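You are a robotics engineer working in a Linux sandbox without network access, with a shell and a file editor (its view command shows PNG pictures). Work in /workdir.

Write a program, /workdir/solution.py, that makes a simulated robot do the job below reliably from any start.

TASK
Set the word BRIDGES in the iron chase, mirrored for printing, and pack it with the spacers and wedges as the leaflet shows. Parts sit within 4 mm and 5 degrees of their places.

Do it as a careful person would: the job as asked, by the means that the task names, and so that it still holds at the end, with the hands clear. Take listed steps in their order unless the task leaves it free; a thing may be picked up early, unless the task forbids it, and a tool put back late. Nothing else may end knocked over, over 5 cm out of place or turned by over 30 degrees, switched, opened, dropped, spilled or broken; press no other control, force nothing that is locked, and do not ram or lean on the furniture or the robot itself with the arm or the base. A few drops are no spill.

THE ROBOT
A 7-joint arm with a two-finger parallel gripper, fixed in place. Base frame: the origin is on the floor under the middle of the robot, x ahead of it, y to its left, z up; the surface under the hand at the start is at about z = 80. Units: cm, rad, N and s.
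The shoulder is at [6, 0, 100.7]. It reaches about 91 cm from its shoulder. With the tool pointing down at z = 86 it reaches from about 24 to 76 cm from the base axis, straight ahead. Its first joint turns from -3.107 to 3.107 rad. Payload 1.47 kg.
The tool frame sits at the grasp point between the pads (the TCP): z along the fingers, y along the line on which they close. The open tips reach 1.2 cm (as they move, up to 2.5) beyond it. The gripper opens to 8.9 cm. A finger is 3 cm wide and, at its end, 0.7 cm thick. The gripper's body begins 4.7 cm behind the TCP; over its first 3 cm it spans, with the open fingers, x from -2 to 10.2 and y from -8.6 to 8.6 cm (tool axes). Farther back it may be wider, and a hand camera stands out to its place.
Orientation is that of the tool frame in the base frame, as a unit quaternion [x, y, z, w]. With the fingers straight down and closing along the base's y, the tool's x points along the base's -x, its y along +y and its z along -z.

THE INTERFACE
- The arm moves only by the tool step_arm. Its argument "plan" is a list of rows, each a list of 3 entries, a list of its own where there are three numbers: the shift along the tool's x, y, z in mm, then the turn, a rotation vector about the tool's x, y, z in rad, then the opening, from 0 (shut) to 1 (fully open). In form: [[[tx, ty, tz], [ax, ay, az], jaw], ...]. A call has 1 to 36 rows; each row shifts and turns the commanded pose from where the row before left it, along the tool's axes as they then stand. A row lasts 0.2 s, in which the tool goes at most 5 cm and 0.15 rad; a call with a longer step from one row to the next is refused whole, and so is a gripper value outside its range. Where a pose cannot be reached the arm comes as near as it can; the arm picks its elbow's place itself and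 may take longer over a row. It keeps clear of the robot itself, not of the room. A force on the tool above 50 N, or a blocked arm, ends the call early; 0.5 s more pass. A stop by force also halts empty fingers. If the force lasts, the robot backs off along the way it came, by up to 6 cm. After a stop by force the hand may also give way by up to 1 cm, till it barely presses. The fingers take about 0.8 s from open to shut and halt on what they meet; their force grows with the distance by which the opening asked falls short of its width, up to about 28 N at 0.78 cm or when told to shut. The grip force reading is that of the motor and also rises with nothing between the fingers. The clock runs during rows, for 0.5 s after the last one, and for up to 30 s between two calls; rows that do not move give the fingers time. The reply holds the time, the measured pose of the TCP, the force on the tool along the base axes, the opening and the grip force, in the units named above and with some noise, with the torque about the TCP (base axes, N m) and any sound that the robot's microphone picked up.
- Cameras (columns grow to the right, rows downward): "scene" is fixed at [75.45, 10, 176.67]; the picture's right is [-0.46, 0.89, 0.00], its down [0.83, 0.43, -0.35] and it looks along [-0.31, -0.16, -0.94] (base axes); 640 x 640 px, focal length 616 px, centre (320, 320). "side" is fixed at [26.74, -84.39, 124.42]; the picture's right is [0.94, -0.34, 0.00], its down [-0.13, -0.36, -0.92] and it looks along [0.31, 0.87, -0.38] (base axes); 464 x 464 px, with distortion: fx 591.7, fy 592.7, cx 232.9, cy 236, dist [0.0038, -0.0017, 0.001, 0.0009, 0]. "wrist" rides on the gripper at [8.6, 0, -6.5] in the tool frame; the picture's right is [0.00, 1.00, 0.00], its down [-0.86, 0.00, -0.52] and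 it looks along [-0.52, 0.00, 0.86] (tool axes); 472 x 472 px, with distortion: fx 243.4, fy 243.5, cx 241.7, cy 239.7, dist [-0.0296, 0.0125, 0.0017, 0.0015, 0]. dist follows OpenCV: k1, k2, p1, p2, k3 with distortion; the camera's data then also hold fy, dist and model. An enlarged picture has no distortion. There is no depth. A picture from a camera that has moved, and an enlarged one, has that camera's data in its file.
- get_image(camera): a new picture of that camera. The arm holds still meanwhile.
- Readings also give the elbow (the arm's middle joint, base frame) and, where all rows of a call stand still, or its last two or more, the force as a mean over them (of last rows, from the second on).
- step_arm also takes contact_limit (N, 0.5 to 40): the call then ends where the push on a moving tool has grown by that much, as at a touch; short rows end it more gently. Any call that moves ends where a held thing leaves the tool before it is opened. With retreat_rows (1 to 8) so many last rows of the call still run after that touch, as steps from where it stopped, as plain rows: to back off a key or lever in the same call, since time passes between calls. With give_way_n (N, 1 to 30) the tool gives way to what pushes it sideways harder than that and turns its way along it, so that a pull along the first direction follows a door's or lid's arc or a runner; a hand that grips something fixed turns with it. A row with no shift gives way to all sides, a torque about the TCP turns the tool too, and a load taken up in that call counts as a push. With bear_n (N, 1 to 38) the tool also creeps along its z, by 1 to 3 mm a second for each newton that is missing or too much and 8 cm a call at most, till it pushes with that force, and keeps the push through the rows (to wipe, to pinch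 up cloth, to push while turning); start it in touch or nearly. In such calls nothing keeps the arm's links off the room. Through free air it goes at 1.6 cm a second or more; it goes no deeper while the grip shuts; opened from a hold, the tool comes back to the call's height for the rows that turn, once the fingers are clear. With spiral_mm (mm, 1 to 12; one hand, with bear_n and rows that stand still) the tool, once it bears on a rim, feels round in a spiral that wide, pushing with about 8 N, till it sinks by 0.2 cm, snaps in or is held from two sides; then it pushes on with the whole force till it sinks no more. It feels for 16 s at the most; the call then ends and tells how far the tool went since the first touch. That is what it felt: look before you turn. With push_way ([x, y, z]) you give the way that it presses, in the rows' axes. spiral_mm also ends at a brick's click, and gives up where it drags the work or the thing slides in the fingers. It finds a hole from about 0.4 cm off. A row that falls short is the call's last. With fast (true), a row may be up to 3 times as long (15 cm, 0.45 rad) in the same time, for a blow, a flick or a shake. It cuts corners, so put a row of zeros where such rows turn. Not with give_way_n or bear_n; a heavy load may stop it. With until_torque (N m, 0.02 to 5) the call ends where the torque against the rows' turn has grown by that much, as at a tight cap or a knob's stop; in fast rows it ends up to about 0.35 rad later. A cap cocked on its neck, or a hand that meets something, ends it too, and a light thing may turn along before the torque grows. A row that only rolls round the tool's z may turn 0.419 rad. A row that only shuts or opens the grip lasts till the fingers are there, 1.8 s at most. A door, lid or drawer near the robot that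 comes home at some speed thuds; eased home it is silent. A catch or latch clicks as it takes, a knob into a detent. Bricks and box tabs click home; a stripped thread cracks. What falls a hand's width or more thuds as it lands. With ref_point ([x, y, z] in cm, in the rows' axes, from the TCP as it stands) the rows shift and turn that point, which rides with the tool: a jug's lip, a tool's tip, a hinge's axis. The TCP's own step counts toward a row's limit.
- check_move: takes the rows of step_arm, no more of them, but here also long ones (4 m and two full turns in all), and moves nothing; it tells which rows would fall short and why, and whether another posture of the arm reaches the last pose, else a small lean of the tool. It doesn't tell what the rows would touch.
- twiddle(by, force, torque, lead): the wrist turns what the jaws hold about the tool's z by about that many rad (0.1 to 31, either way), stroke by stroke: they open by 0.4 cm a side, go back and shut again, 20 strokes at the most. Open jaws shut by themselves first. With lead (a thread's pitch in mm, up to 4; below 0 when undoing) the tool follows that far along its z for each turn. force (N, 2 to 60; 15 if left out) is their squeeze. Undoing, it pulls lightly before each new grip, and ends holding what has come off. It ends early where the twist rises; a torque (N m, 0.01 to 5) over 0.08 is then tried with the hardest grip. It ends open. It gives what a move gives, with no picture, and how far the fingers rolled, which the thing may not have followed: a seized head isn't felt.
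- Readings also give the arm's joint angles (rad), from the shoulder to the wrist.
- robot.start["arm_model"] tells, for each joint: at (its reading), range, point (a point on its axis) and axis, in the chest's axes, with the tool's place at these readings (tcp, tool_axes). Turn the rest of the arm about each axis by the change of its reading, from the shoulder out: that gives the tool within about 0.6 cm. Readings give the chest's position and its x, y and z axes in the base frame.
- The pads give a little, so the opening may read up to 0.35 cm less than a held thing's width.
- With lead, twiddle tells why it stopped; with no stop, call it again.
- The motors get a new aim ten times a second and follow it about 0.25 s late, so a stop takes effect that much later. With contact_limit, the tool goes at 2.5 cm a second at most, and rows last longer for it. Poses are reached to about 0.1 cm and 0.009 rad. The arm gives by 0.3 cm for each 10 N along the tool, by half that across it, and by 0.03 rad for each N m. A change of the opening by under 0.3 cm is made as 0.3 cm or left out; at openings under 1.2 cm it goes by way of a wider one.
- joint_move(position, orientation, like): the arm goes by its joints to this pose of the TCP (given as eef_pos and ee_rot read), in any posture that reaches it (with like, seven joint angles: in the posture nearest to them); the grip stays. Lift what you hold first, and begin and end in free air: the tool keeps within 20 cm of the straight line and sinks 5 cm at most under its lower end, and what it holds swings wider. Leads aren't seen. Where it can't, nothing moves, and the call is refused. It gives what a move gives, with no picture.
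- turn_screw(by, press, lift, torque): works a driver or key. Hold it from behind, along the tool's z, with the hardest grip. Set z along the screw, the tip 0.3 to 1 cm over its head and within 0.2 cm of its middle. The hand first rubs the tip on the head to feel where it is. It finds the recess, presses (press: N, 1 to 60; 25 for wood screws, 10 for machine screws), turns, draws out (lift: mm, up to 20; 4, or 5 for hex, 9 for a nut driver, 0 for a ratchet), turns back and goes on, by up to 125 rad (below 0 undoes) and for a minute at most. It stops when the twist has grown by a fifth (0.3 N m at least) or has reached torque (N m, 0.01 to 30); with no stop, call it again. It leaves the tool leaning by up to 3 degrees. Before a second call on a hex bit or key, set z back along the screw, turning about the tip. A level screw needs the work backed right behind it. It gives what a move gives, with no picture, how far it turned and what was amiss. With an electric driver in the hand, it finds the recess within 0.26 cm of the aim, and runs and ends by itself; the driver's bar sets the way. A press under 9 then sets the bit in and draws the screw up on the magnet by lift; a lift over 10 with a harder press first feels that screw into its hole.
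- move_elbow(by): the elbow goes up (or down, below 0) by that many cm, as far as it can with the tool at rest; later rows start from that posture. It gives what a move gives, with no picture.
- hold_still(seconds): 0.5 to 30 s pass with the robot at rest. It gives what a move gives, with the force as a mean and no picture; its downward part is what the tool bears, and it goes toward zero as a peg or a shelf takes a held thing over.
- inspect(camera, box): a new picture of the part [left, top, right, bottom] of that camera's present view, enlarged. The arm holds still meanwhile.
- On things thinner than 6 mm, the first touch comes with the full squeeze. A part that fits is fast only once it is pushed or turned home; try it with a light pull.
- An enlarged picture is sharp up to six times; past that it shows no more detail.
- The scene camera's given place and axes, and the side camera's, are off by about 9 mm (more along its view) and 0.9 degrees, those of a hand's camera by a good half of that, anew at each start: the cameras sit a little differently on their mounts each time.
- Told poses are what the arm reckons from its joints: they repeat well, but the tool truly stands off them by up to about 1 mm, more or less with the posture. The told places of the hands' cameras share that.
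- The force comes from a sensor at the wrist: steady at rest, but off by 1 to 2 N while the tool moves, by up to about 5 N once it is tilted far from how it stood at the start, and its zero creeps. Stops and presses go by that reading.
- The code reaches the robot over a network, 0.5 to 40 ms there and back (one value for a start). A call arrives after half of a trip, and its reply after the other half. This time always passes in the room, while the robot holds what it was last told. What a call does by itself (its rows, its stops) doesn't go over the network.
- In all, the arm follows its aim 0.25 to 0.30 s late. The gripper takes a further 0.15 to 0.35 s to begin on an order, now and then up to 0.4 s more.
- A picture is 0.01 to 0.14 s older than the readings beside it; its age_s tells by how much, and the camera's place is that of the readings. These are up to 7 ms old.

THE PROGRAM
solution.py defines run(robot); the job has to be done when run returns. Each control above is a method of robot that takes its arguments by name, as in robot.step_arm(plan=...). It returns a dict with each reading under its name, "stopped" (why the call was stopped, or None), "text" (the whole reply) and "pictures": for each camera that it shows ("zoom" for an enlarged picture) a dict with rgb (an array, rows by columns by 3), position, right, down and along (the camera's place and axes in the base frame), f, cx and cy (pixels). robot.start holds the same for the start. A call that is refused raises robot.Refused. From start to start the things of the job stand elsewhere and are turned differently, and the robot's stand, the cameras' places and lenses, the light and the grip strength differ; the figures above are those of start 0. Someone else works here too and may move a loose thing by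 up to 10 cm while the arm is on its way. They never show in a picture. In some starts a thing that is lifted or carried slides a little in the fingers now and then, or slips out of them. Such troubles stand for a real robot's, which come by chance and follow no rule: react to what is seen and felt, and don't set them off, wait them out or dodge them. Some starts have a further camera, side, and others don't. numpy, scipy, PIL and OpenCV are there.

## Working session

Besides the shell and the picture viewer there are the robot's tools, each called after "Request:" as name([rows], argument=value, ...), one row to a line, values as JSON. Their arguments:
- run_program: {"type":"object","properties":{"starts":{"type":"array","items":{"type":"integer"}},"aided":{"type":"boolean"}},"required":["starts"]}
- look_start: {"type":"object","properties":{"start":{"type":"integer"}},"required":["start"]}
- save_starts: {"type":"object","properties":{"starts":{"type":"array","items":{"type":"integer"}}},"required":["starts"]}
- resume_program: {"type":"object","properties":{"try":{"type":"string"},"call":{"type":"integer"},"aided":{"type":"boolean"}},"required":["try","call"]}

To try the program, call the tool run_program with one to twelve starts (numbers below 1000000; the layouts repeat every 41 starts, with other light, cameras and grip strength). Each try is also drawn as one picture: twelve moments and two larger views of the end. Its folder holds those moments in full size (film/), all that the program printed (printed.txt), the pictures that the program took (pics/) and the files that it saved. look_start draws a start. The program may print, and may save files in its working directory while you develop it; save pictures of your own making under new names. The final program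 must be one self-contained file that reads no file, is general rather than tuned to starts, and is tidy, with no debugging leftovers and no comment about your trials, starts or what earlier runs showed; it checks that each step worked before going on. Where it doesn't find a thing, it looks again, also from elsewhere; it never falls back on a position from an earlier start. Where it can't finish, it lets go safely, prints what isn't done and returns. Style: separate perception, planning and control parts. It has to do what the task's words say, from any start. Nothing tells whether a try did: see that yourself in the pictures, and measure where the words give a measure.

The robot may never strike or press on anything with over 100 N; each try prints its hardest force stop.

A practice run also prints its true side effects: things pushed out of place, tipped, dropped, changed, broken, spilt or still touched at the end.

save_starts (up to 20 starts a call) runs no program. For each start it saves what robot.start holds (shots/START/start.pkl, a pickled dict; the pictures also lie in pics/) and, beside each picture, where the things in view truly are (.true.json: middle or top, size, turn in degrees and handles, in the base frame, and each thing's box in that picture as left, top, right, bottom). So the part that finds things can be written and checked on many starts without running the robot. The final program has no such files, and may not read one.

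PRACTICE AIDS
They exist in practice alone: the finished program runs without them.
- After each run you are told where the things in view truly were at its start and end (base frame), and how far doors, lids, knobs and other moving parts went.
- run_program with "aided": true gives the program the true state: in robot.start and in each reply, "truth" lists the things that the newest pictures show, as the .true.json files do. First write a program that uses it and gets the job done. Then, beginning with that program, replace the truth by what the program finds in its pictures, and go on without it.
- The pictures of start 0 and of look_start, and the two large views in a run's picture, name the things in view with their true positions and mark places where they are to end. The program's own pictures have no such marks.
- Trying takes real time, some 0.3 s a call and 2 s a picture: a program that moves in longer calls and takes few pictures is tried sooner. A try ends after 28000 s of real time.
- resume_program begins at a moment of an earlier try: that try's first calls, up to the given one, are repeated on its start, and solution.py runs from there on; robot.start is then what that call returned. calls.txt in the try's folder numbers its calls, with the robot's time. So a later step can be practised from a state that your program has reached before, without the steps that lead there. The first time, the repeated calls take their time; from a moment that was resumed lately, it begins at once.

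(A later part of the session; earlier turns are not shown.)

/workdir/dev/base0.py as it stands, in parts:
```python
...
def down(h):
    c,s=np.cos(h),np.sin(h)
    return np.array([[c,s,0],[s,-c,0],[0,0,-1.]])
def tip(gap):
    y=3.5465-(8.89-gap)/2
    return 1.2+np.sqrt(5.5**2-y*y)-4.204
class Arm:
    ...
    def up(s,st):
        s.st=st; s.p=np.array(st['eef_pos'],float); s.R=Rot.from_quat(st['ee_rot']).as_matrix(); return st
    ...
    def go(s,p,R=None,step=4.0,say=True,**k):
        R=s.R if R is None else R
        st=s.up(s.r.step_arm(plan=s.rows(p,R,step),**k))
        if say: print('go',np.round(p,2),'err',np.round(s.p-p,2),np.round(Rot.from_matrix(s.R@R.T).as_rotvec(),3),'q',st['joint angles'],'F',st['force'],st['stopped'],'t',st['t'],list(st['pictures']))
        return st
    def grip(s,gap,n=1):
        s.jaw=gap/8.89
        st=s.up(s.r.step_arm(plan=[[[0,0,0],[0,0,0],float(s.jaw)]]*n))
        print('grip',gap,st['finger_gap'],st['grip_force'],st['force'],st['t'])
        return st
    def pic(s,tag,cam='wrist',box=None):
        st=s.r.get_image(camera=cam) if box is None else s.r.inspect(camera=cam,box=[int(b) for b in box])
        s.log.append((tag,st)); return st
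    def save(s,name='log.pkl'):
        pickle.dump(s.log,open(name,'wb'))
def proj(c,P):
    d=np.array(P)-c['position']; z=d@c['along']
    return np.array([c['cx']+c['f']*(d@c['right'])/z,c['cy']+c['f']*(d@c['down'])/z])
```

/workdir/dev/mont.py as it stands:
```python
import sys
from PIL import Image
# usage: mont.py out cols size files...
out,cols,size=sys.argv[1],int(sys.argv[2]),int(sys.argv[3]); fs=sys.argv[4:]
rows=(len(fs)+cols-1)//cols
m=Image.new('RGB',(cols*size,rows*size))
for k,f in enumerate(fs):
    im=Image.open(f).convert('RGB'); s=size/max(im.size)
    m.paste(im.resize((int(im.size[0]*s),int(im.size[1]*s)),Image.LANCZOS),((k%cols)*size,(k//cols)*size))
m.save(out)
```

View /workdir/pics/m1.png

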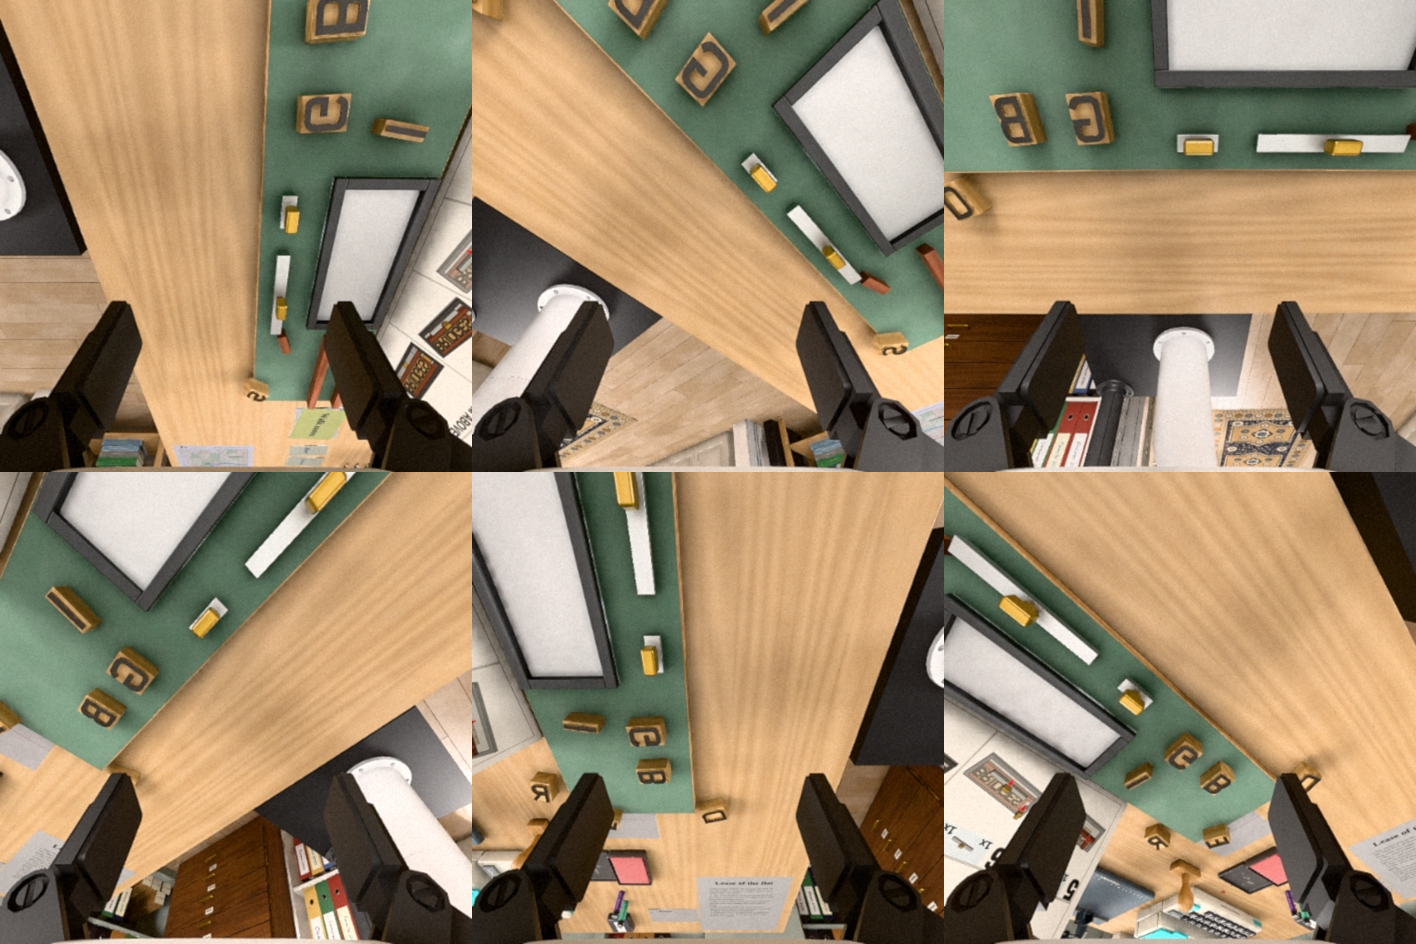

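View /workdir/pics/m2.png

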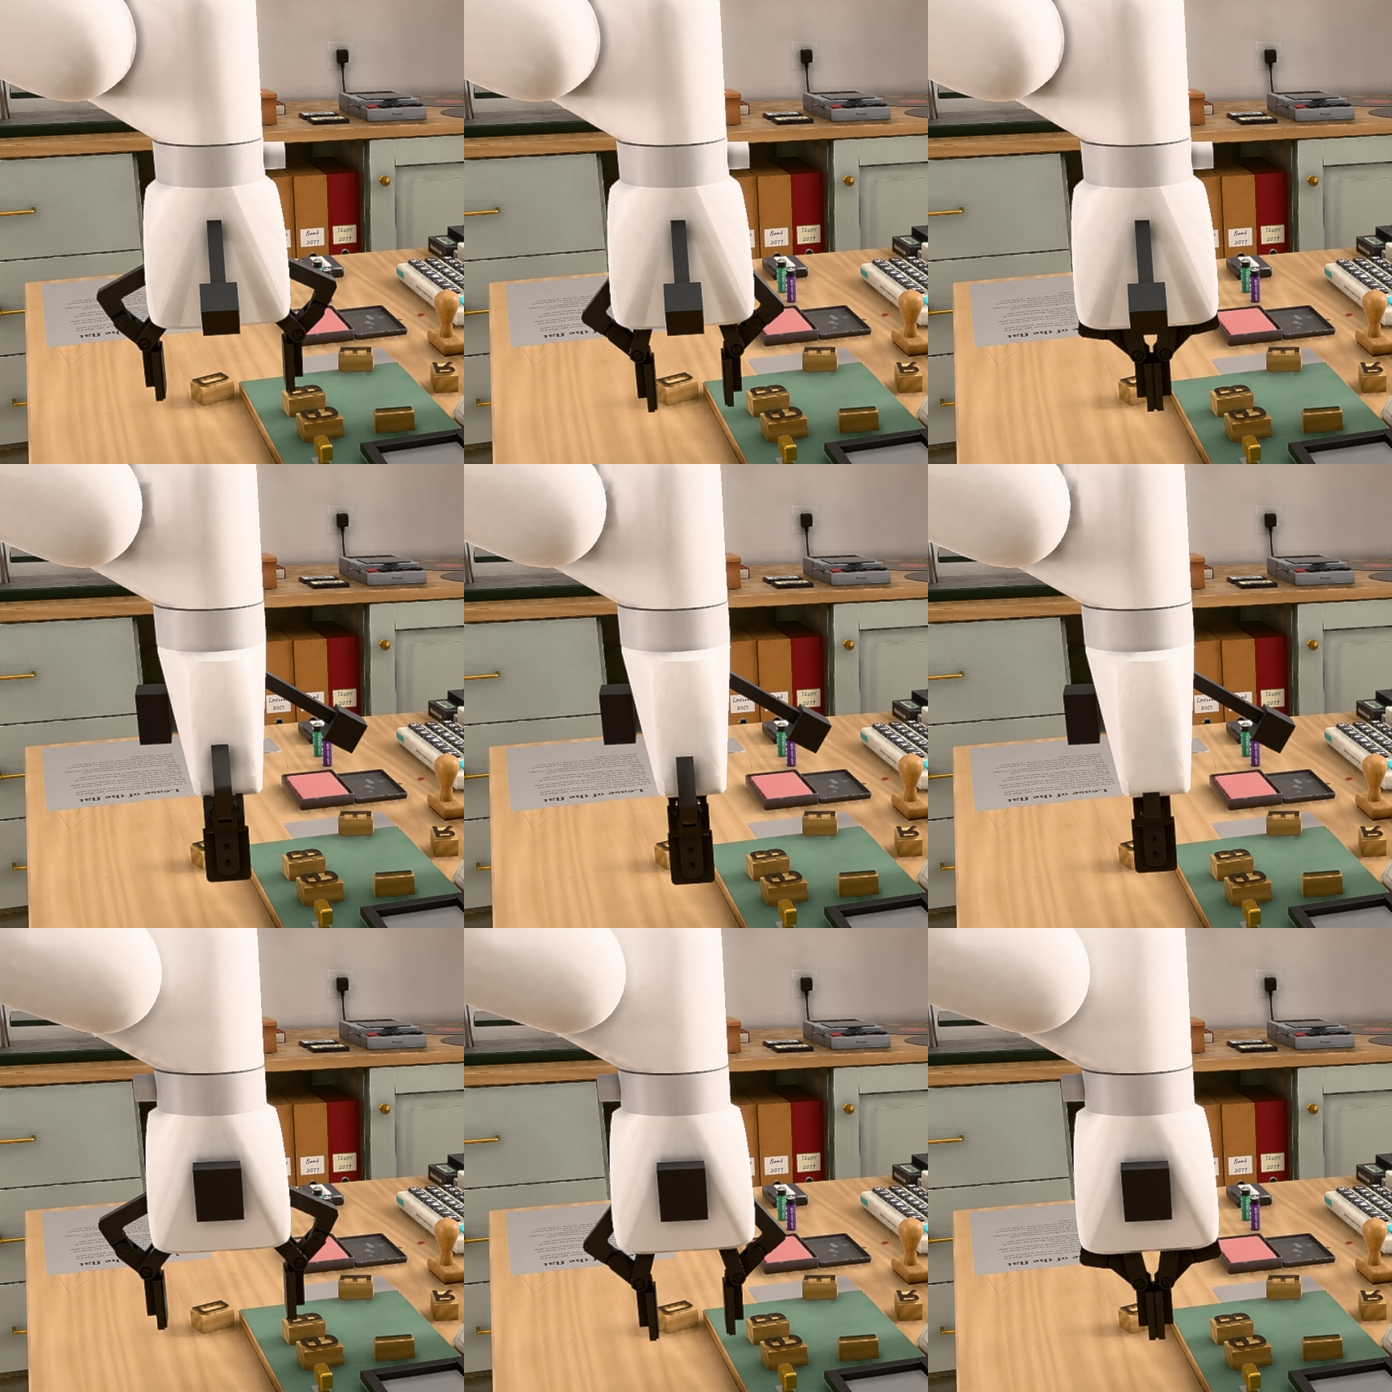

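```bash
cd /workdir; cat >> dev/base0.py <<'EOF'
def things(st):
    return st['truth']
def zoomat(a,tag,cam,P,half,c=None):
    if c is None: c=a.pic(tag+'_full',cam)['pictures'][cam]
    u=proj(c,P); w=c['f']*half/((np.array(P)-c['position'])@c['along']); n=c['rgb'].shape[0]
    b=np.clip([u[0]-w,u[1]-w,u[0]+w,u[1]+w],0,n)
    return a.pic(tag,cam,b)
EOF
cat > dev/e2.py <<'EOF'
def run(robot):
    a=Arm(robot)
    R=down(np.pi/2)
    a.go([42,0,105],R)
    side=robot.start['pictures']['side']
    az=1.42
    a.go([34,-20,90],down(az))
    a.grip(4.0)
    zoomat(a,'fing_front','side',a.p+[0,0,1],5.5,side)
    a.go([34,-20,90],down(az-np.pi/2))
    zoomat(a,'fing_side','side',a.p+[0,0,1],5.5,side)
    a.go([34,-20,85],R)
    def touch(x,y,z0,depth,lim=3):
        a.go([x,y,z0],say=False)
        st=a.go([x,y,z0-depth],step=0.1,contact_limit=lim)
        print('   TOUCH gap',st['finger_gap'],'z',a.p[2],'tipz',round(a.p[2]-tip(st['finger_gap']),3),'F',st['force'], st['text'].split('\n')[0:1])
        st=a.up(robot.hold_still(seconds=0.5)); print('   still',a.p,st['force'])
        a.go([x,y,z0],say=False)
    for g in (8.89,6,4,1.3,0):
        a.go([34,-20,84],say=False); a.grip(g); touch(34,-20,80+tip(g)+0.7,1.2)
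    a.go([34,-20,92]); a.go([57.3,-9.1,92]); touch(57.3,-9.1,85,1.5)
    a.go([57.3,-9.1,87]); touch(52.55,-9.1,86,1.5)
    a.go([52.55,-9.1,90]); touch(47.5,-14.1,88.6,1.5)
    a.go([47.5,-19,90]); touch(47.5,-19,86.6,2.5)
    a.go([47.5,-19,90]); a.go([49.6,7.9,90]); touch(49.6,7.9,87,1.5)
    a.go([49.6,7.9,90]); a.go([55.9,-32.8,90]); touch(55.9,-32.8,86.3,1.5)
    a.go([55.9,-32.8,90]); a.go([57.3,-9.1,90]); a.go([55,-9.1,84.6])
    for lim in (3,8,15):
        st=a.go([52.5,-9.1,84.6],step=0.1,contact_limit=lim); print(st['text'])
        a.go([55,-9.1,84.6])
    a.go([55,-9.1,95]); a.grip(8.89)
    for n in 'bridges':
        t=[t for t in robot.start['truth'] if t['name']==f'letter {n} block'][0]
        P=np.array(t['centre'])+[0,0,1.15]
        h=np.pi/2 if P[1]>0 else -np.pi/2
        if n=='r': h=np.pi*0.75
        Rr=down(h); a.go(P+[0,0,11]-8.6*Rr[:,0],Rr,say=False)
        zoomat(a,'L'+n,'wrist',P,3.2)
    a.save()
EOF
cat dev/base0.py dev/e2.py > solution.py
```

```text
(no output)
```

Request:
run_program(starts=[0], aided=true)

```text
start 0: the program ran to its end; ended at 131 s after 102 calls; force stops 0; side effects: none; picture: runs/005_start0/film.png
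truly, at the start (base frame, cm): long spacer middle [60.6, -32.8, 82.3], turned -90.0 degrees; letter b block middle [49.6, 14.4, 82.7], turned -86.0 degrees; letter r block middle [67.2, 19.2, 81.2], turned 167.0 degrees; letter i block middle [56.9, 6.6, 82.7], turned 81.0 degrees; letter d block middle [41.6, 24.5, 81.2], turned 109.0 degrees; letter g block middle [49.6, 7.9, 82.7], turned -87.0 degrees; letter e block middle [58.2, 24.3, 82.7], turned 71.0 degrees; letter s block middle [45.1, -36.8, 82.7], turned -126.0 degrees; short spacer middle [49.0, -23.5, 82.3], turned 108.0 degrees; long spacer middle [55.9, -32.8, 82.3], turned -90.0 degrees; short wedge middle [47.5, -1.6, 83.4], turned -90.0 degrees; long wedge middle [47.5, -14.1, 83.4], turned -90.0 degrees; iron chase middle [57.3, -9.1, 82.1], turned -90.0 degrees; typesetting board middle [54.1, -9.1, 80.7], turned -90.0 degrees; printing forme leaflet middle [74.4, -10.5, 93.3], turned -90.0 degrees; loan card middle [58.0, 30.0, 80.1], turned -180.0 degrees
truly, at the end (base frame, cm): long spacer middle [60.6, -32.8, 82.3], turned -90.0 degrees; letter b block middle [49.6, 14.4, 82.7], turned -86.0 degrees; letter r block middle [67.2, 19.2, 81.2], turned 167.0 degrees; letter i block middle [56.9, 6.6, 82.7], turned 81.0 degrees; letter d block middle [41.6, 24.5, 81.2], turned 109.0 degrees; letter g block middle [49.6, 7.9, 82.7], turned -87.0 degrees; letter e block middle [58.2, 24.3, 82.7], turned 71.0 degrees; letter s block middle [45.1, -36.8, 82.7], turned -126.0 degrees; short spacer middle [49.0, -23.5, 82.3], turned 108.0 degrees; long spacer middle [51.7, -32.8, 82.3], turned -89.0 degrees; short wedge middle [47.5, -1.6, 83.4], turned -90.0 degrees; long wedge middle [47.5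, -14.1, 83.4], turned -90.0 degrees; typesetting board middle [54.1, -9.1, 80.7], turned -90.0 degrees; iron chase middle [56.1, -9.1, 82.1], turned -90.0 degrees; printing forme leaflet middle [73.7, -14.4, 93.3], turned -89.0 degrees; booklet middle [60.0, -56.0, 80.3], turned -97.0 degrees
 pose now lies on the row's line, as far along as the tool got t 99.8 []
t: 99.8
eef_pos: [53.74, -9.13, 84.61]
ee_rot: [0.706, 0.708, 0.001, 0.001]
force: [0.5, -0.3, -0.1]
wrist_torque: [0.03, -0.03, -0.01]
finger_gap: 0.0
grip_force: 22.9
joint angles: [1.866, -0.503, -1.977, 2.115, -0.599, 0.904, -1.337]
elbow: [15.21, -13.89, 125.39]
joints allow a turn about the tool's z of: [4.712, -1.92]
chest position: [0.0, 0.01, 100.71]
chest axes: [[1.0, 0.0, 0.0], [0.0, 1.0, 0.0], [0.0, 0.0, 1.0]]
stopped in row 15: the force on the tool changed by as much as was asked; the commanded pose now lies on the row's line, as far along as the tool got
go [55.  -9.1 84.6] err [ 0.    0.   -0.13] [-0.     0.003 -0.   ] q [1.922, -0.541, -2.012, 2.063, -0.62, 0.929, -1.325] F [0.2, -0.2, -0.1] None t 100.5 []
go [52.5 -9.1 84.6] err [0.12 0.01 0.12] [ 0.    -0.008 -0.   ] q [1.798, -0.475, -1.927, 2.166, -0.588, 0.881, -1.346] F [4.4, -0.7, 0.0] None t 106.3 []
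t: 106.3
eef_pos: [52.62, -9.09, 84.72]
ee_rot: [0.706, 0.708, 0.003, 0.003]
force: [4.4, -0.7, 0.0]
wrist_torque: [0.01, -0.11, -0.01]
finger_gap: 0.0
grip_force: 22.8
joint angles: [1.798, -0.475, -1.927, 2.166, -0.588, 0.881, -1.346]
elbow: [14.21, -13.5, 125.89]
joints allow a turn about the tool's z of: [4.712, -1.92]
chest position: [0.01, 0.01, 100.71]
chest axes: [[1.0, 0.0, -0.0001], [0.0, 1.0, 0.0], [0.0001, 0.0, 1.0]]
go [55.  -9.1 84.6] err [-0.26 -0.07 -0.2 ] [-0.     0.008  0.   ] q [1.906, -0.545, -2.0, 2.072, -0.63, 0.927, -1.319] F [0.1, -0.1, 0.2] None t 107.0 []
go [52.5 -9.1 84.6] err [ 0.12 -0.08  0.  ] [ 0.    -0.006  0.   ] q [1.808, -0.473, -1.939, 2.164, -0.583, 0.881, -1.351] F [2.4, -0.4, -0.5] None t 112.2 []
t: 112.2
eef_pos: [52.62, -9.18, 84.6]
ee_rot: [0.706, 0.708, 0.002, 0.002]
force: [2.4, -0.4, -0.5]
wrist_torque: [0.03, -0.08, 0.0]
finger_gap: 0.0
grip_force: 23.2
joint angles: [1.808, -0.473, -1.939, 2.164, -0.583, 0.881, -1.351]
elbow: [14.28, -13.41, 125.91]
joints allow a turn about the tool's z of: [4.712, -1.92]
chest position: [0.01, 0.01, 100.71]
chest axes: [[1.0, 0.0, -0.0001], [0.0, 1.0, 0.0], [0.0001, 0.0, 1.0]]
go [55.  -9.1 84.6] err [-0.1   0.05  0.01] [-0.     0.006 -0.   ] q [1.913, -0.539, -2.004, 2.066, -0.62, 0.93, -1.323] F [0.1, 0.0, 0.3] None t 112.9 []
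go [55.  -9.1 95. ] err [-0.04 -0.01  0.  ] [-0.001 -0.001 -0.   ] q [1.744, -0.386, -1.787, 1.946, -0.417, 1.141, -1.454] F [-0.6, -0.4, -0.1] None t 114.1 []
grip 8.89 8.88 0.0 [-0.1, -0.4, -0.1] 115.8
```

```bash
cd /workdir; grep -E "^go|TOUCH|still|^grip" runs/005_start0/printed.txt | cut -c1-250 | head -60; python3 dev/mont.py pics/m1.png 3 640 runs/005_start0/pics/*zoom.png
```

```text
go [ 42   0 105] err [ 0.03 -0.08 -0.07] [ 0.     0.003 -0.006] q [0.932, -0.576, -0.719, 2.18, -0.37, 1.429, -1.211] F [0.1, -0.2, 0.0] None t 3.0 []
go [ 34 -20  90] err [0.14 0.02 0.05] [-0.004 -0.001  0.006] q [0.602, -0.798, -1.11, 2.527, -0.773, 1.171, -1.417] F [-0.1, 0.1, -0.4] None t 5.7 []
grip 4.0 3.96 0.1 [-0.2, -0.3, 0.2] 8.2
go [ 34 -20  90] err [-0.05 -0.03  0.01] [ 0.002 -0.    -0.005] q [0.311, -0.536, -0.894, 2.56, -0.49, 0.997, -0.07] F [-0.1, -0.2, 0.0] None t 11.2 []
go [ 34 -20  85] err [-0.01  0.05 -0.06] [-0.    -0.003  0.006] q [0.66, -0.738, -1.272, 2.594, -0.86, 1.012, -1.543] F [-0.1, 0.2, 0.0] None t 14.4 []
grip 8.89 8.88 0.0 [-0.1, 0.1, -0.1] 16.9
go [ 34.  -20.   80.7] err [-0.01 -0.03  0.54] [0. 0. 0.] q [0.757, -0.688, -1.438, 2.615, -0.939, 0.892, -1.51] F [-0.2, 0.1, 0.4] stopped in row 9: the force on the tool changed by as much as was asked; the commanded pose now lies on the row's line
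   TOUCH gap 8.88 z 81.24 tipz 80.036 F [-0.2, 0.1, 0.4] ['t: 20.0']
   still [ 34.   -20.03  81.24] [-0.4, -0.2, 0.4]
grip 6 5.99 0.1 [0.0, 0.0, -0.3] 23.9
go [ 34.   -20.    81.58] err [0.05 0.03 0.54] [-0.001  0.001 -0.   ] q [0.73, -0.689, -1.395, 2.613, -0.913, 0.915, -1.522] F [-0.2, 0.1, 0.4] stopped in row 9: the force on the tool changed by as much as was asked; the commanded pose now lies on th
   TOUCH gap 5.99 z 82.12 tipz 80.039 F [-0.2, 0.1, 0.4] ['t: 26.8']
   still [ 34.05 -19.97  82.12] [-0.3, -0.1, 0.3]
grip 4 4.0 0.1 [-0.1, 0.1, -0.2] 30.7
go [ 34.   -20.    81.88] err [ 0.05 -0.02  0.55] [0. 0. 0.] q [0.717, -0.689, -1.379, 2.611, -0.902, 0.918, -1.529] F [0.1, 0.0, 0.2] stopped in row 8: the force on the tool changed by as much as was asked; the commanded pose now lies on the row's l
   TOUCH gap 4.0 z 82.43 tipz 80.045 F [0.1, 0.0, 0.2] ['t: 33.5']
   still [ 34.05 -20.02  82.43] [-0.2, -0.1, 0.1]
grip 1.3 1.29 0.1 [0.1, 0.4, -0.2] 37.2
go [ 34.   -20.    81.99] err [ 0.03 -0.01  0.55] [0. 0. 0.] q [0.712, -0.686, -1.372, 2.613, -0.895, 0.918, -1.532] F [-0.2, 0.0, 0.3] stopped in row 9: the force on the tool changed by as much as was asked; the commanded pose now lies on the row's 
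   TOUCH gap 1.29 z 82.54 tipz 80.05 F [-0.2, 0.0, 0.3] ['t: 40.2']
   still [ 34.04 -20.01  82.54] [-0.2, -0.2, 0.1]
grip 0 0.0 22.9 [-0.1, -0.2, -0.1] 43.8
go [ 34.   -20.    81.92] err [ 0.04 -0.05  0.52] [-0.001 -0.001 -0.   ] q [0.71, -0.681, -1.375, 2.613, -0.894, 0.909, -1.536] F [-0.1, -0.2, 0.3] stopped in row 9: the force on the tool changed by as much as was asked; the commanded pose now lies o
   TOUCH gap 0.0 z 82.44 tipz 80.018 F [-0.1, -0.2, 0.3] ['t: 46.9']
   still [ 34.04 -20.05  82.44] [-0.1, -0.4, 0.1]
go [ 34 -20  92] err [-0.03  0.    0.11] [ 0.    -0.003  0.   ] q [0.559, -0.801, -1.04, 2.505, -0.723, 1.211, -1.593] F [0.1, -0.3, 0.2] None t 49.8 []
go [57.3 -9.1 92. ] err [ 0.15  0.07 -0.18] [ 0.003  0.011 -0.   ] q [1.918, -0.522, -1.918, 1.883, -0.545, 1.129, -1.368] F [-0.1, -0.1, -0.1] None t 51.8 []
go [57.3 -9.1 83.5] err [-0.01 -0.05  0.82] [0. 0. 0.] q [1.984, -0.632, -2.032, 1.965, -0.689, 0.984, -1.285] F [-0.1, -0.3, 0.7] stopped in row 10: the force on the tool changed by as much as was asked; the commanded pose now lies on the row's line
   TOUCH gap 0.0 z 84.32 tipz 81.898 F [-0.1, -0.3, 0.7] ['t: 55.4']
   still [57.29 -9.13 84.32] [-0.1, -0.2, 0.2]
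go [57.3 -9.1 87. ] err [-0.09 -0.04  0.01] [ 0.     0.    -0.001] q [1.946, -0.597, -1.974, 1.948, -0.646, 1.035, -1.309] F [-0.2, -0.1, 0.1] None t 57.9 []
go [52.55 -9.1  84.5 ] err [0.11 0.06 0.75] [ 0.001  0.004 -0.   ] q [1.772, -0.508, -1.883, 2.15, -0.618, 0.923, -1.323] F [-0.1, -0.3, 0.2] stopped in row 10: the force on the tool changed by as much as was asked; the commanded pose now lies on the
   TOUCH gap 0.0 z 85.25 tipz 82.828 F [-0.1, -0.3, 0.2] ['t: 61.4']
   still [52.67 -9.04 85.25] [-0.2, -0.2, 0.1]
go [52.55 -9.1  90.  ] err [-0.03 -0.07  0.07] [0. 0. 0.] q [1.639, -0.447, -1.724, 2.11, -0.524, 1.023, -1.382] F [-0.2, -0.4, 0.1] None t 64.1 []
go [ 47.5 -14.1  87.1] err [0.05 0.06 0.72] [0. 0. 0.] q [1.328, -0.44, -1.585, 2.267, -0.553, 0.946, -1.485] F [0.0, -0.2, -0.2] stopped in row 10: the force on the tool changed by as much as was asked; the commanded pose now lies on the row's line,
   TOUCH gap 0.0 z 87.82 tipz 85.398 F [0.0, -0.2, -0.2] ['t: 67.7']
   still [ 47.55 -14.03  87.83] [-0.1, 0.1, 0.0]
go [ 47.5 -19.   90. ] err [-0.06 -0.05  0.05] [0.003 0.    0.   ] q [1.276, -0.473, -1.599, 2.173, -0.559, 1.028, -1.588] F [0.0, 0.0, 0.0] None t 70.4 []
go [ 47.5 -19.   84.1] err [ 0.1  -0.01  1.24] [-0.003 -0.003  0.   ] q [1.417, -0.51, -1.775, 2.215, -0.644, 0.922, -1.536] F [0.1, -0.1, 0.3] stopped in row 14: the force on the tool changed by as much as was asked; the commanded pose now lies on t
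   TOUCH gap 0.0 z 85.34 tipz 82.918 F [0.1, -0.1, 0.3] ['t: 74.5']
   still [ 47.59 -19.    85.33] [-0.1, 0.1, 0.2]
go [ 47.5 -19.   90. ] err [ 0.07  0.02 -0.06] [ 0.    -0.003  0.   ] q [1.285, -0.473, -1.604, 2.173, -0.562, 1.025, -1.583] F [-0.1, -0.5, 0.0] None t 77.0 []
go [49.6  7.9 90. ] err [-0.04 -0.04  0.06] [-0.001  0.004 -0.003] q [1.747, -0.218, -1.525, 2.243, -0.278, 0.929, -1.18] F [0.1, -0.7, 0.0] None t 78.9 []
go [49.6  7.9 85.5] err [-0.11  0.03  0.77] [0. 0. 0.] q [1.993, -0.257, -1.787, 2.288, -0.344, 0.827, -1.138] F [-0.4, -0.1, 0.6] stopped in row 10: the force on the tool changed by as much as was asked; the commanded pose now lies on the row's line
   TOUCH gap 0.0 z 86.27 tipz 83.848 F [-0.4, -0.1, 0.6] ['t: 82.4']
   still [49.51  7.93 86.27] [-0.2, -0.1, 0.2]
go [49.6  7.9 90. ] err [-0.14  0.02  0.  ] [-0.001 -0.001 -0.   ] q [1.724, -0.192, -1.51, 2.251, -0.243, 0.915, -1.21] F [-0.3, -0.1, 0.0] None t 84.9 []
go [ 55.9 -32.8  90. ] err [ 0.04 -0.01  0.04] [0.004 0.001 0.   ] q [1.836, -0.726, -2.154, 1.545, -0.628, 1.216, -1.785] F [-0.1, -0.1, 0.2] None t 87.6 []
go [ 55.9 -32.8  84.8] err [0.02 0.   0.73] [0. 0. 0.] q [1.84, -0.785, -2.182, 1.597, -0.693, 1.133, -1.747] F [-0.6, -0.2, 0.8] stopped in row 11: the force on the tool changed by as much as was asked; the commanded pose now lies on the row's line,
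   TOUCH gap 0.0 z 85.53 tipz 83.108 F [-0.6, -0.2, 0.8] ['t: 91.1']
   still [ 55.93 -32.81  85.53] [-0.1, -0.3, 0.1]
go [ 55.9 -32.8  90. ] err [-0.01 -0.07 -0.03] [0. 0. 0.] q [1.819, -0.74, -2.128, 1.55, -0.654, 1.222, -1.772] F [0.0, -0.3, 0.1] None t 93.6 []
go [57.3 -9.1 90. ] err [ 0.   -0.07  0.1 ] [-0.003 -0.    -0.003] q [1.943, -0.518, -1.967, 1.916, -0.548, 1.079, -1.368] F [-0.2, -0.7, -0.3] None t 95.4 []
go [55.  -9.1 84.6] err [ 0.02  0.15 -0.04] [ 0.003 -0.003  0.003] q [1.913, -0.548, -2.0, 2.065, -0.63, 0.932, -1.314] F [0.1, -0.1, 0.2] None t 96.3 []
go [52.5 -9.1 84.6] err [ 1.24 -0.03  0.01] [0. 0. 0.] q [1.866, -0.503, -1.977, 2.115, -0.599, 0.904, -1.337] F [0.5, -0.3, -0.1] stopped in row 15: the force on the tool changed by as much as was asked; the commanded pose now lies on the row's line
grip_force: 22.9
go [55.  -9.1 84.6] err [ 0.    0.   -0.13] [-0.     0.003 -0.   ] q [1.922, -0.541, -2.012, 2.063, -0.62, 0.929, -1.325] F [0.2, -0.2, -0.1] None t 100.5 []
go [52.5 -9.1 84.6] err [0.12 0.01 0.12] [ 0.    -0.008 -0.   ] q [1.798, -0.475, -1.927, 2.166, -0.588, 0.881, -1.346] F [4.4, -0.7, 0.0] None t 106.3 []
grip_force: 22.8
```

View /workdir/runs/005_start0/film.png

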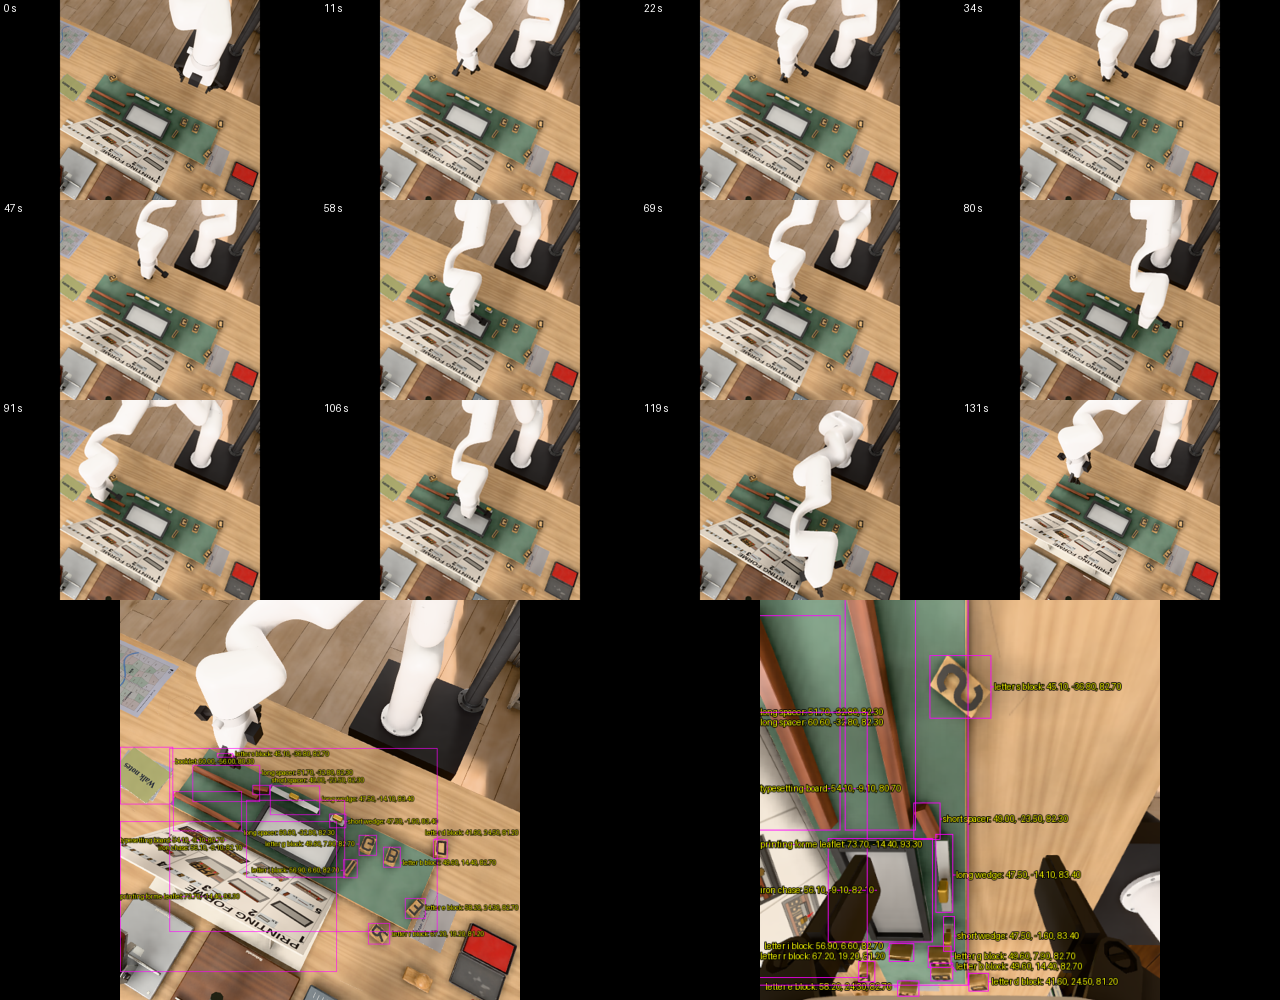

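View /workdir/pics/m1.png

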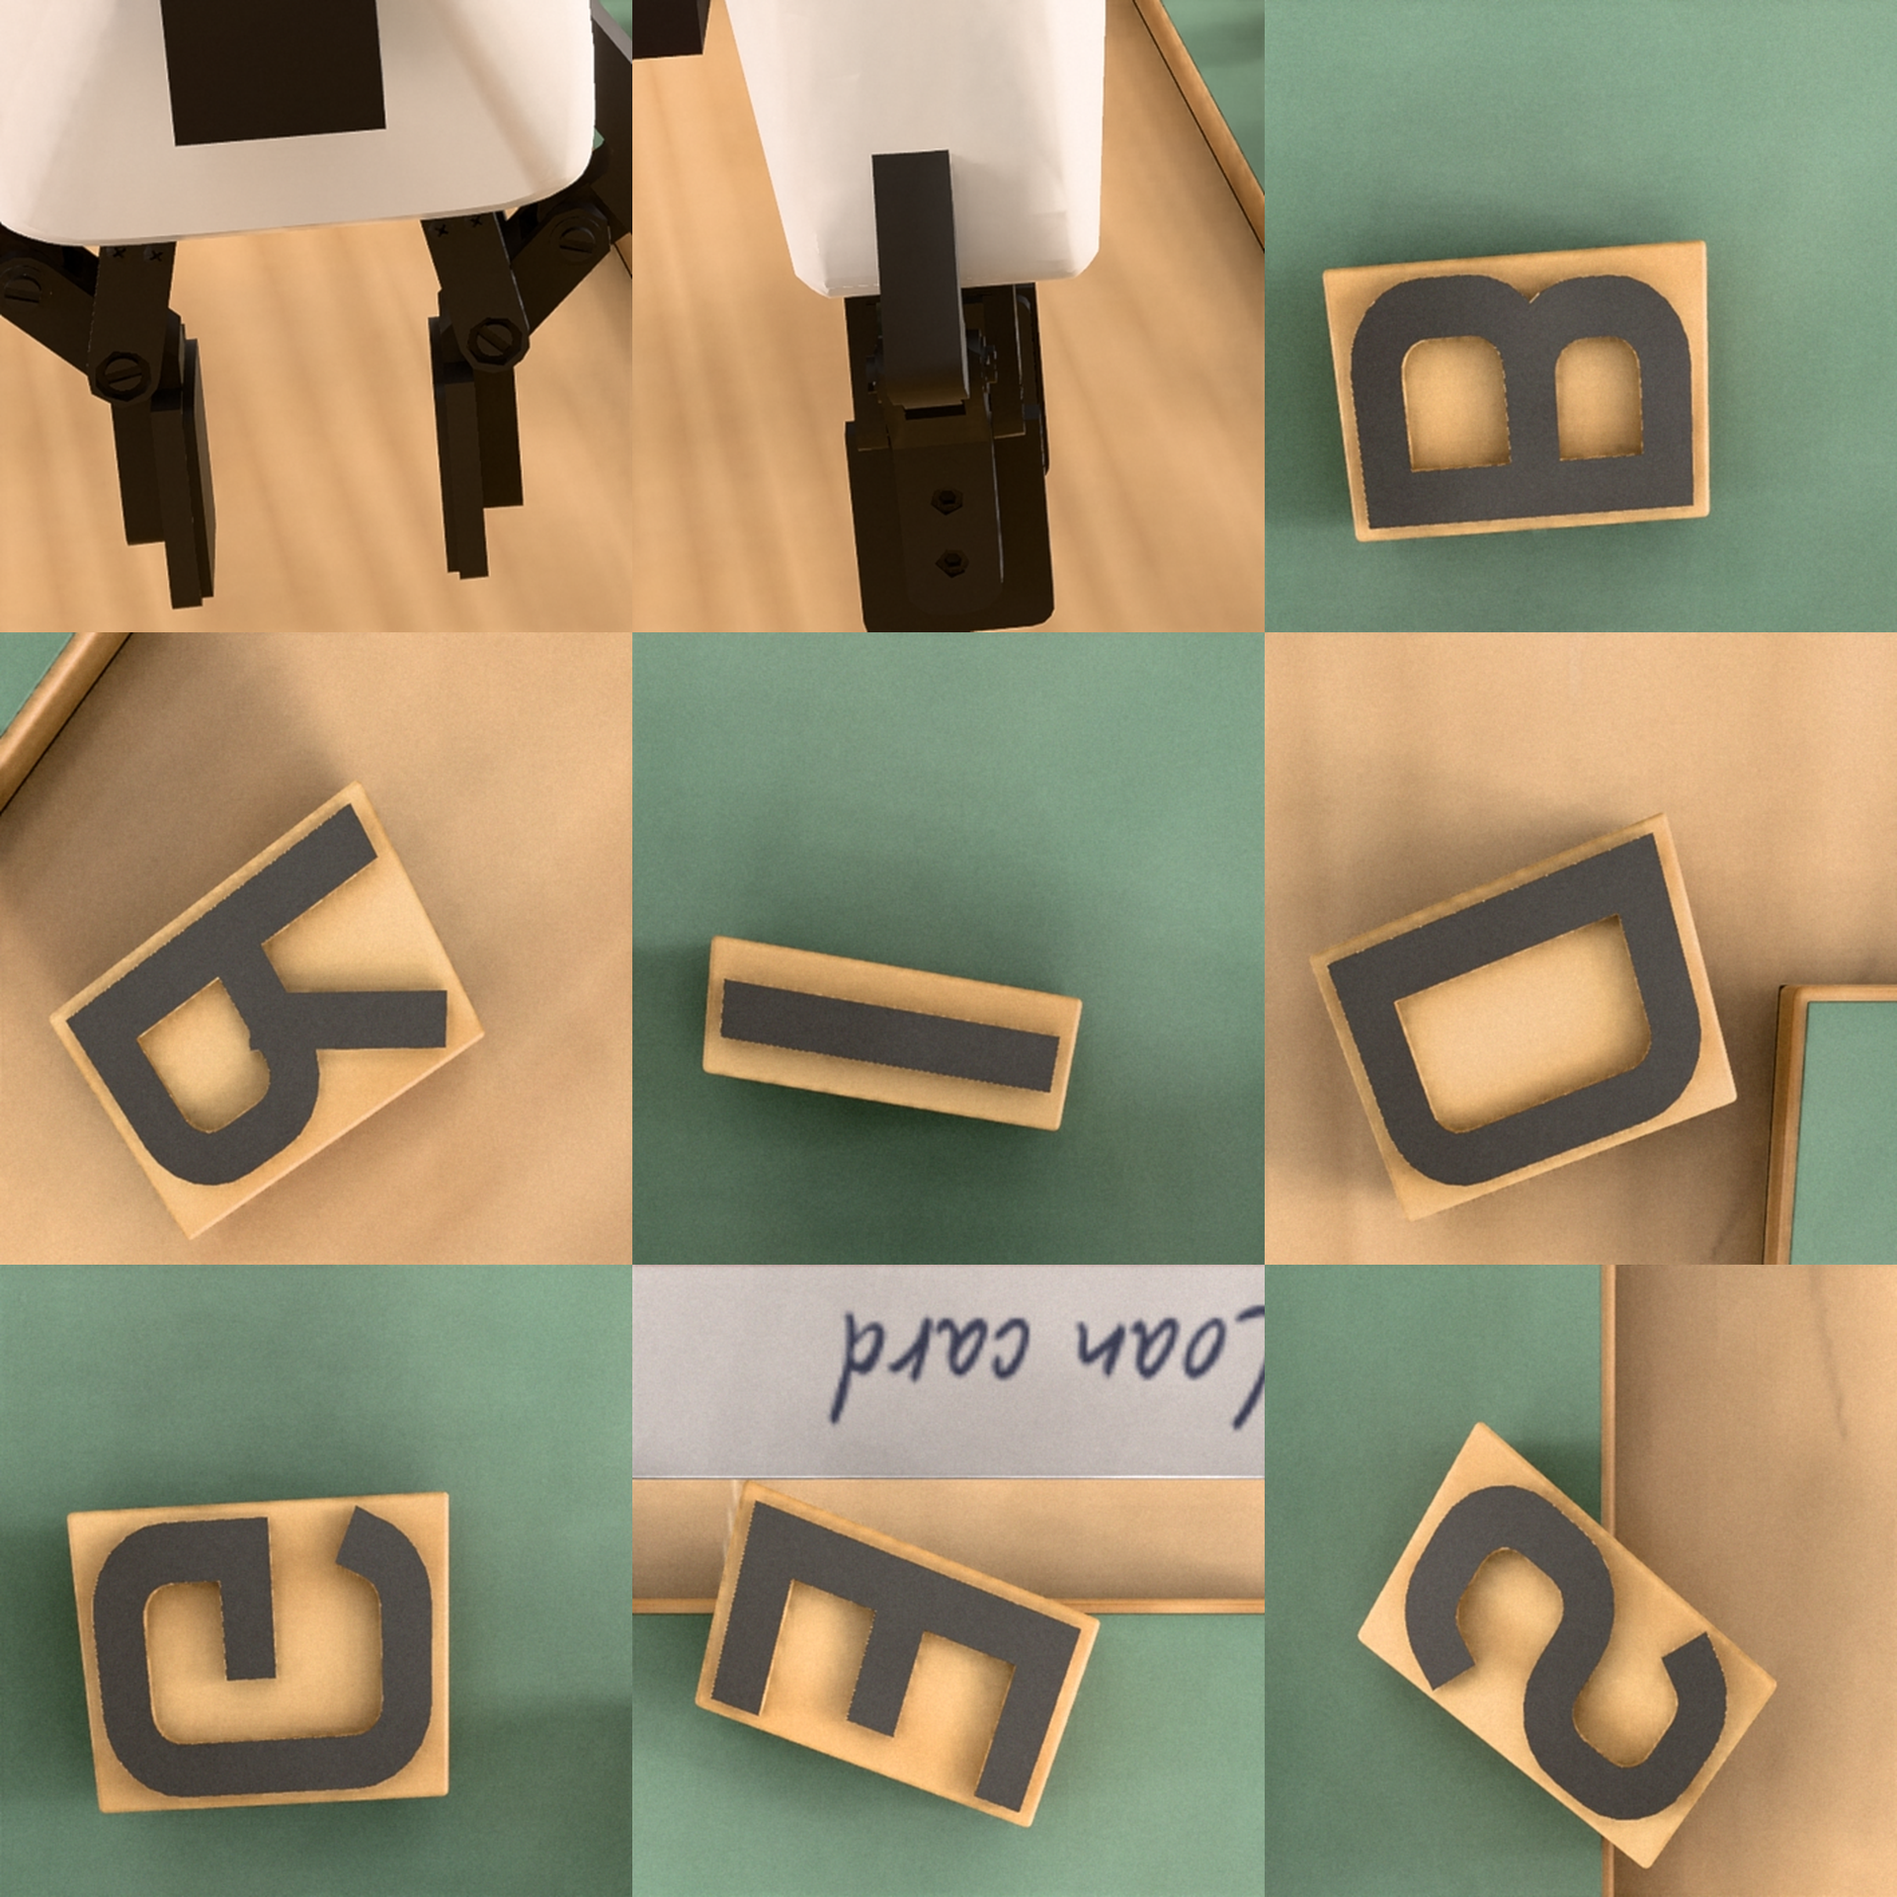

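```bash
cd /workdir; ls runs/005_start0/film; python3 -c "
from PIL import Image
import glob
fs=sorted(glob.glob('runs/005_start0/film/*'))
print([Image.open(f).size for f in fs][:2])
m=Image.new('RGB',(4*300,2*250))
for k,f in enumerate(fs[4:12]): m.paste(Image.open(f).crop((40,200,340,450)),((k%4)*300,(k//4)*250))
m.save('pics/m1.png')
"
cat > dev/e3.py <<'EOF'
import time
def run(robot):
    a=Arm(robot); T={t['name']:t for t in robot.start['truth']}
    t0=time.time()
    C=np.array([57.3,-9.1,82.3])
    def look(tag,P,h,dist,half,tilt=0,elev=None):
        R=down(np.radians(h)); R=R@Rot.from_rotvec([0,np.radians(tilt),0]).as_matrix()
        along=R@np.array([-0.5154,0,0.857]) if elev is None else R@np.array([np.sin(np.radians(elev)),0,np.cos(np.radians(elev))])
        cam=np.array(P)-dist*along
        a.go(cam-R@np.array([8.6,0,-6.5]),R,say=False)
        st=a.up(robot.hold_still(seconds=0.5))
        c=dict(position=a.p+a.R@np.array([8.6,0,-6.5]),right=a.R[:,1],down=a.R@np.array([-0.857,0,-0.5154]),along=a.R@np.array([-0.5154,0,0.857]),f=243.4,cx=241.7,cy=239.7,rgb=np.zeros((472,472)))
        r=zoomat(a,tag,'wrist',P,half,c); r['pose']=(a.p,a.R,st['finger_gap'])
        print(tag,a.p,time.time()-t0,r['text'][:200],r['pictures']['zoom']['rgb'].shape)
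    for i,(h,d,tl) in enumerate([(90,24,0),(60,26,-10),(120,26,10),(180-20,26,0),(0,30,-20),(-60,26,10),(-90,24,-20),(-120,26,0),(-90,30,15)]):
        look(f'chase{i}',C,h,d,13,tl,elev=-18)
    r=a.pic('full','wrist',[0,0,472,472]); r['pose']=(a.p,a.R,8.88); print({k:v for k,v in r['pictures']['zoom'].items() if k!='rgb'})
    r=a.pic('fullraw','wrist'); r['pose']=(a.p,a.R,8.88)
    look('c_r',C+[0,-9,0],-90,17,6,0,elev=-5)
    look('c_l',C+[0,9,0],90,17,6,0,elev=-5)
    W=np.array([47.5,-1.6,83.4])
    look('sw_top',W,90,17,3,0,elev=0)
    look('sw_end',W,90,19,3,-25,elev=-38)
    a.go([42,0,98],say=False)
    look('sw_side',W,165,19,3,-25,elev=-38)
    a.go([42,0,98],say=False)
    look('G_side',[49.6,7.9,82.7],165,19,3,-25,elev=-38)
    a.go([42,0,98],say=False)
    look('lw_side',[47.5,-14.1,83.4],140,21,8,-25,elev=-38)
    a.go([42,-10,105],say=False)
    look('leaf_above',[68,-25,86],165,30,6,-20,elev=-31)
    look('leaf',[72,-10,93],165,40,28,-25,elev=-25)
    a.go([42,-10,112],down(np.pi/2),say=False)
    look('leaf2',[72,-10,93],120,45,28,-15,elev=-25)
    a.go([42,-10,112],down(0),say=False); a.go([42,-10,112],down(-np.pi/2),say=False)
    look('leaf3',[72,-10,93],-130,45,28,-15,elev=-25)
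    a.go([35,0,100],down(-np.pi/2),say=False)
    a.go([33,-10,88],down(-np.pi/2),say=False)
    for g in (8.89,4,1.3):
        a.grip(g); r=a.pic(f'fing{g}','wrist',[100,200,372,472]); r['pose']=(a.p,a.R,a.st['finger_gap'])
    for k in range(3):
        P=np.array([45,-5,95.])+np.random.uniform(-5,5,3); R=down(np.random.uniform(-2,-1))
        for j in range(4): a.go(P,R)
    print(time.time()-t0)
    a.save()
EOF
cat dev/base0.py dev/e3.py > solution.py
```

```text
00_0s.png
01_11s.png
02_22s.png
03_34s.png
04_47s.png
05_58s.png
06_69s.png
07_80s.png
08_91s.png
09_106s.png
10_119s.png
11_131s.png
[(640, 400), (640, 400)]
```

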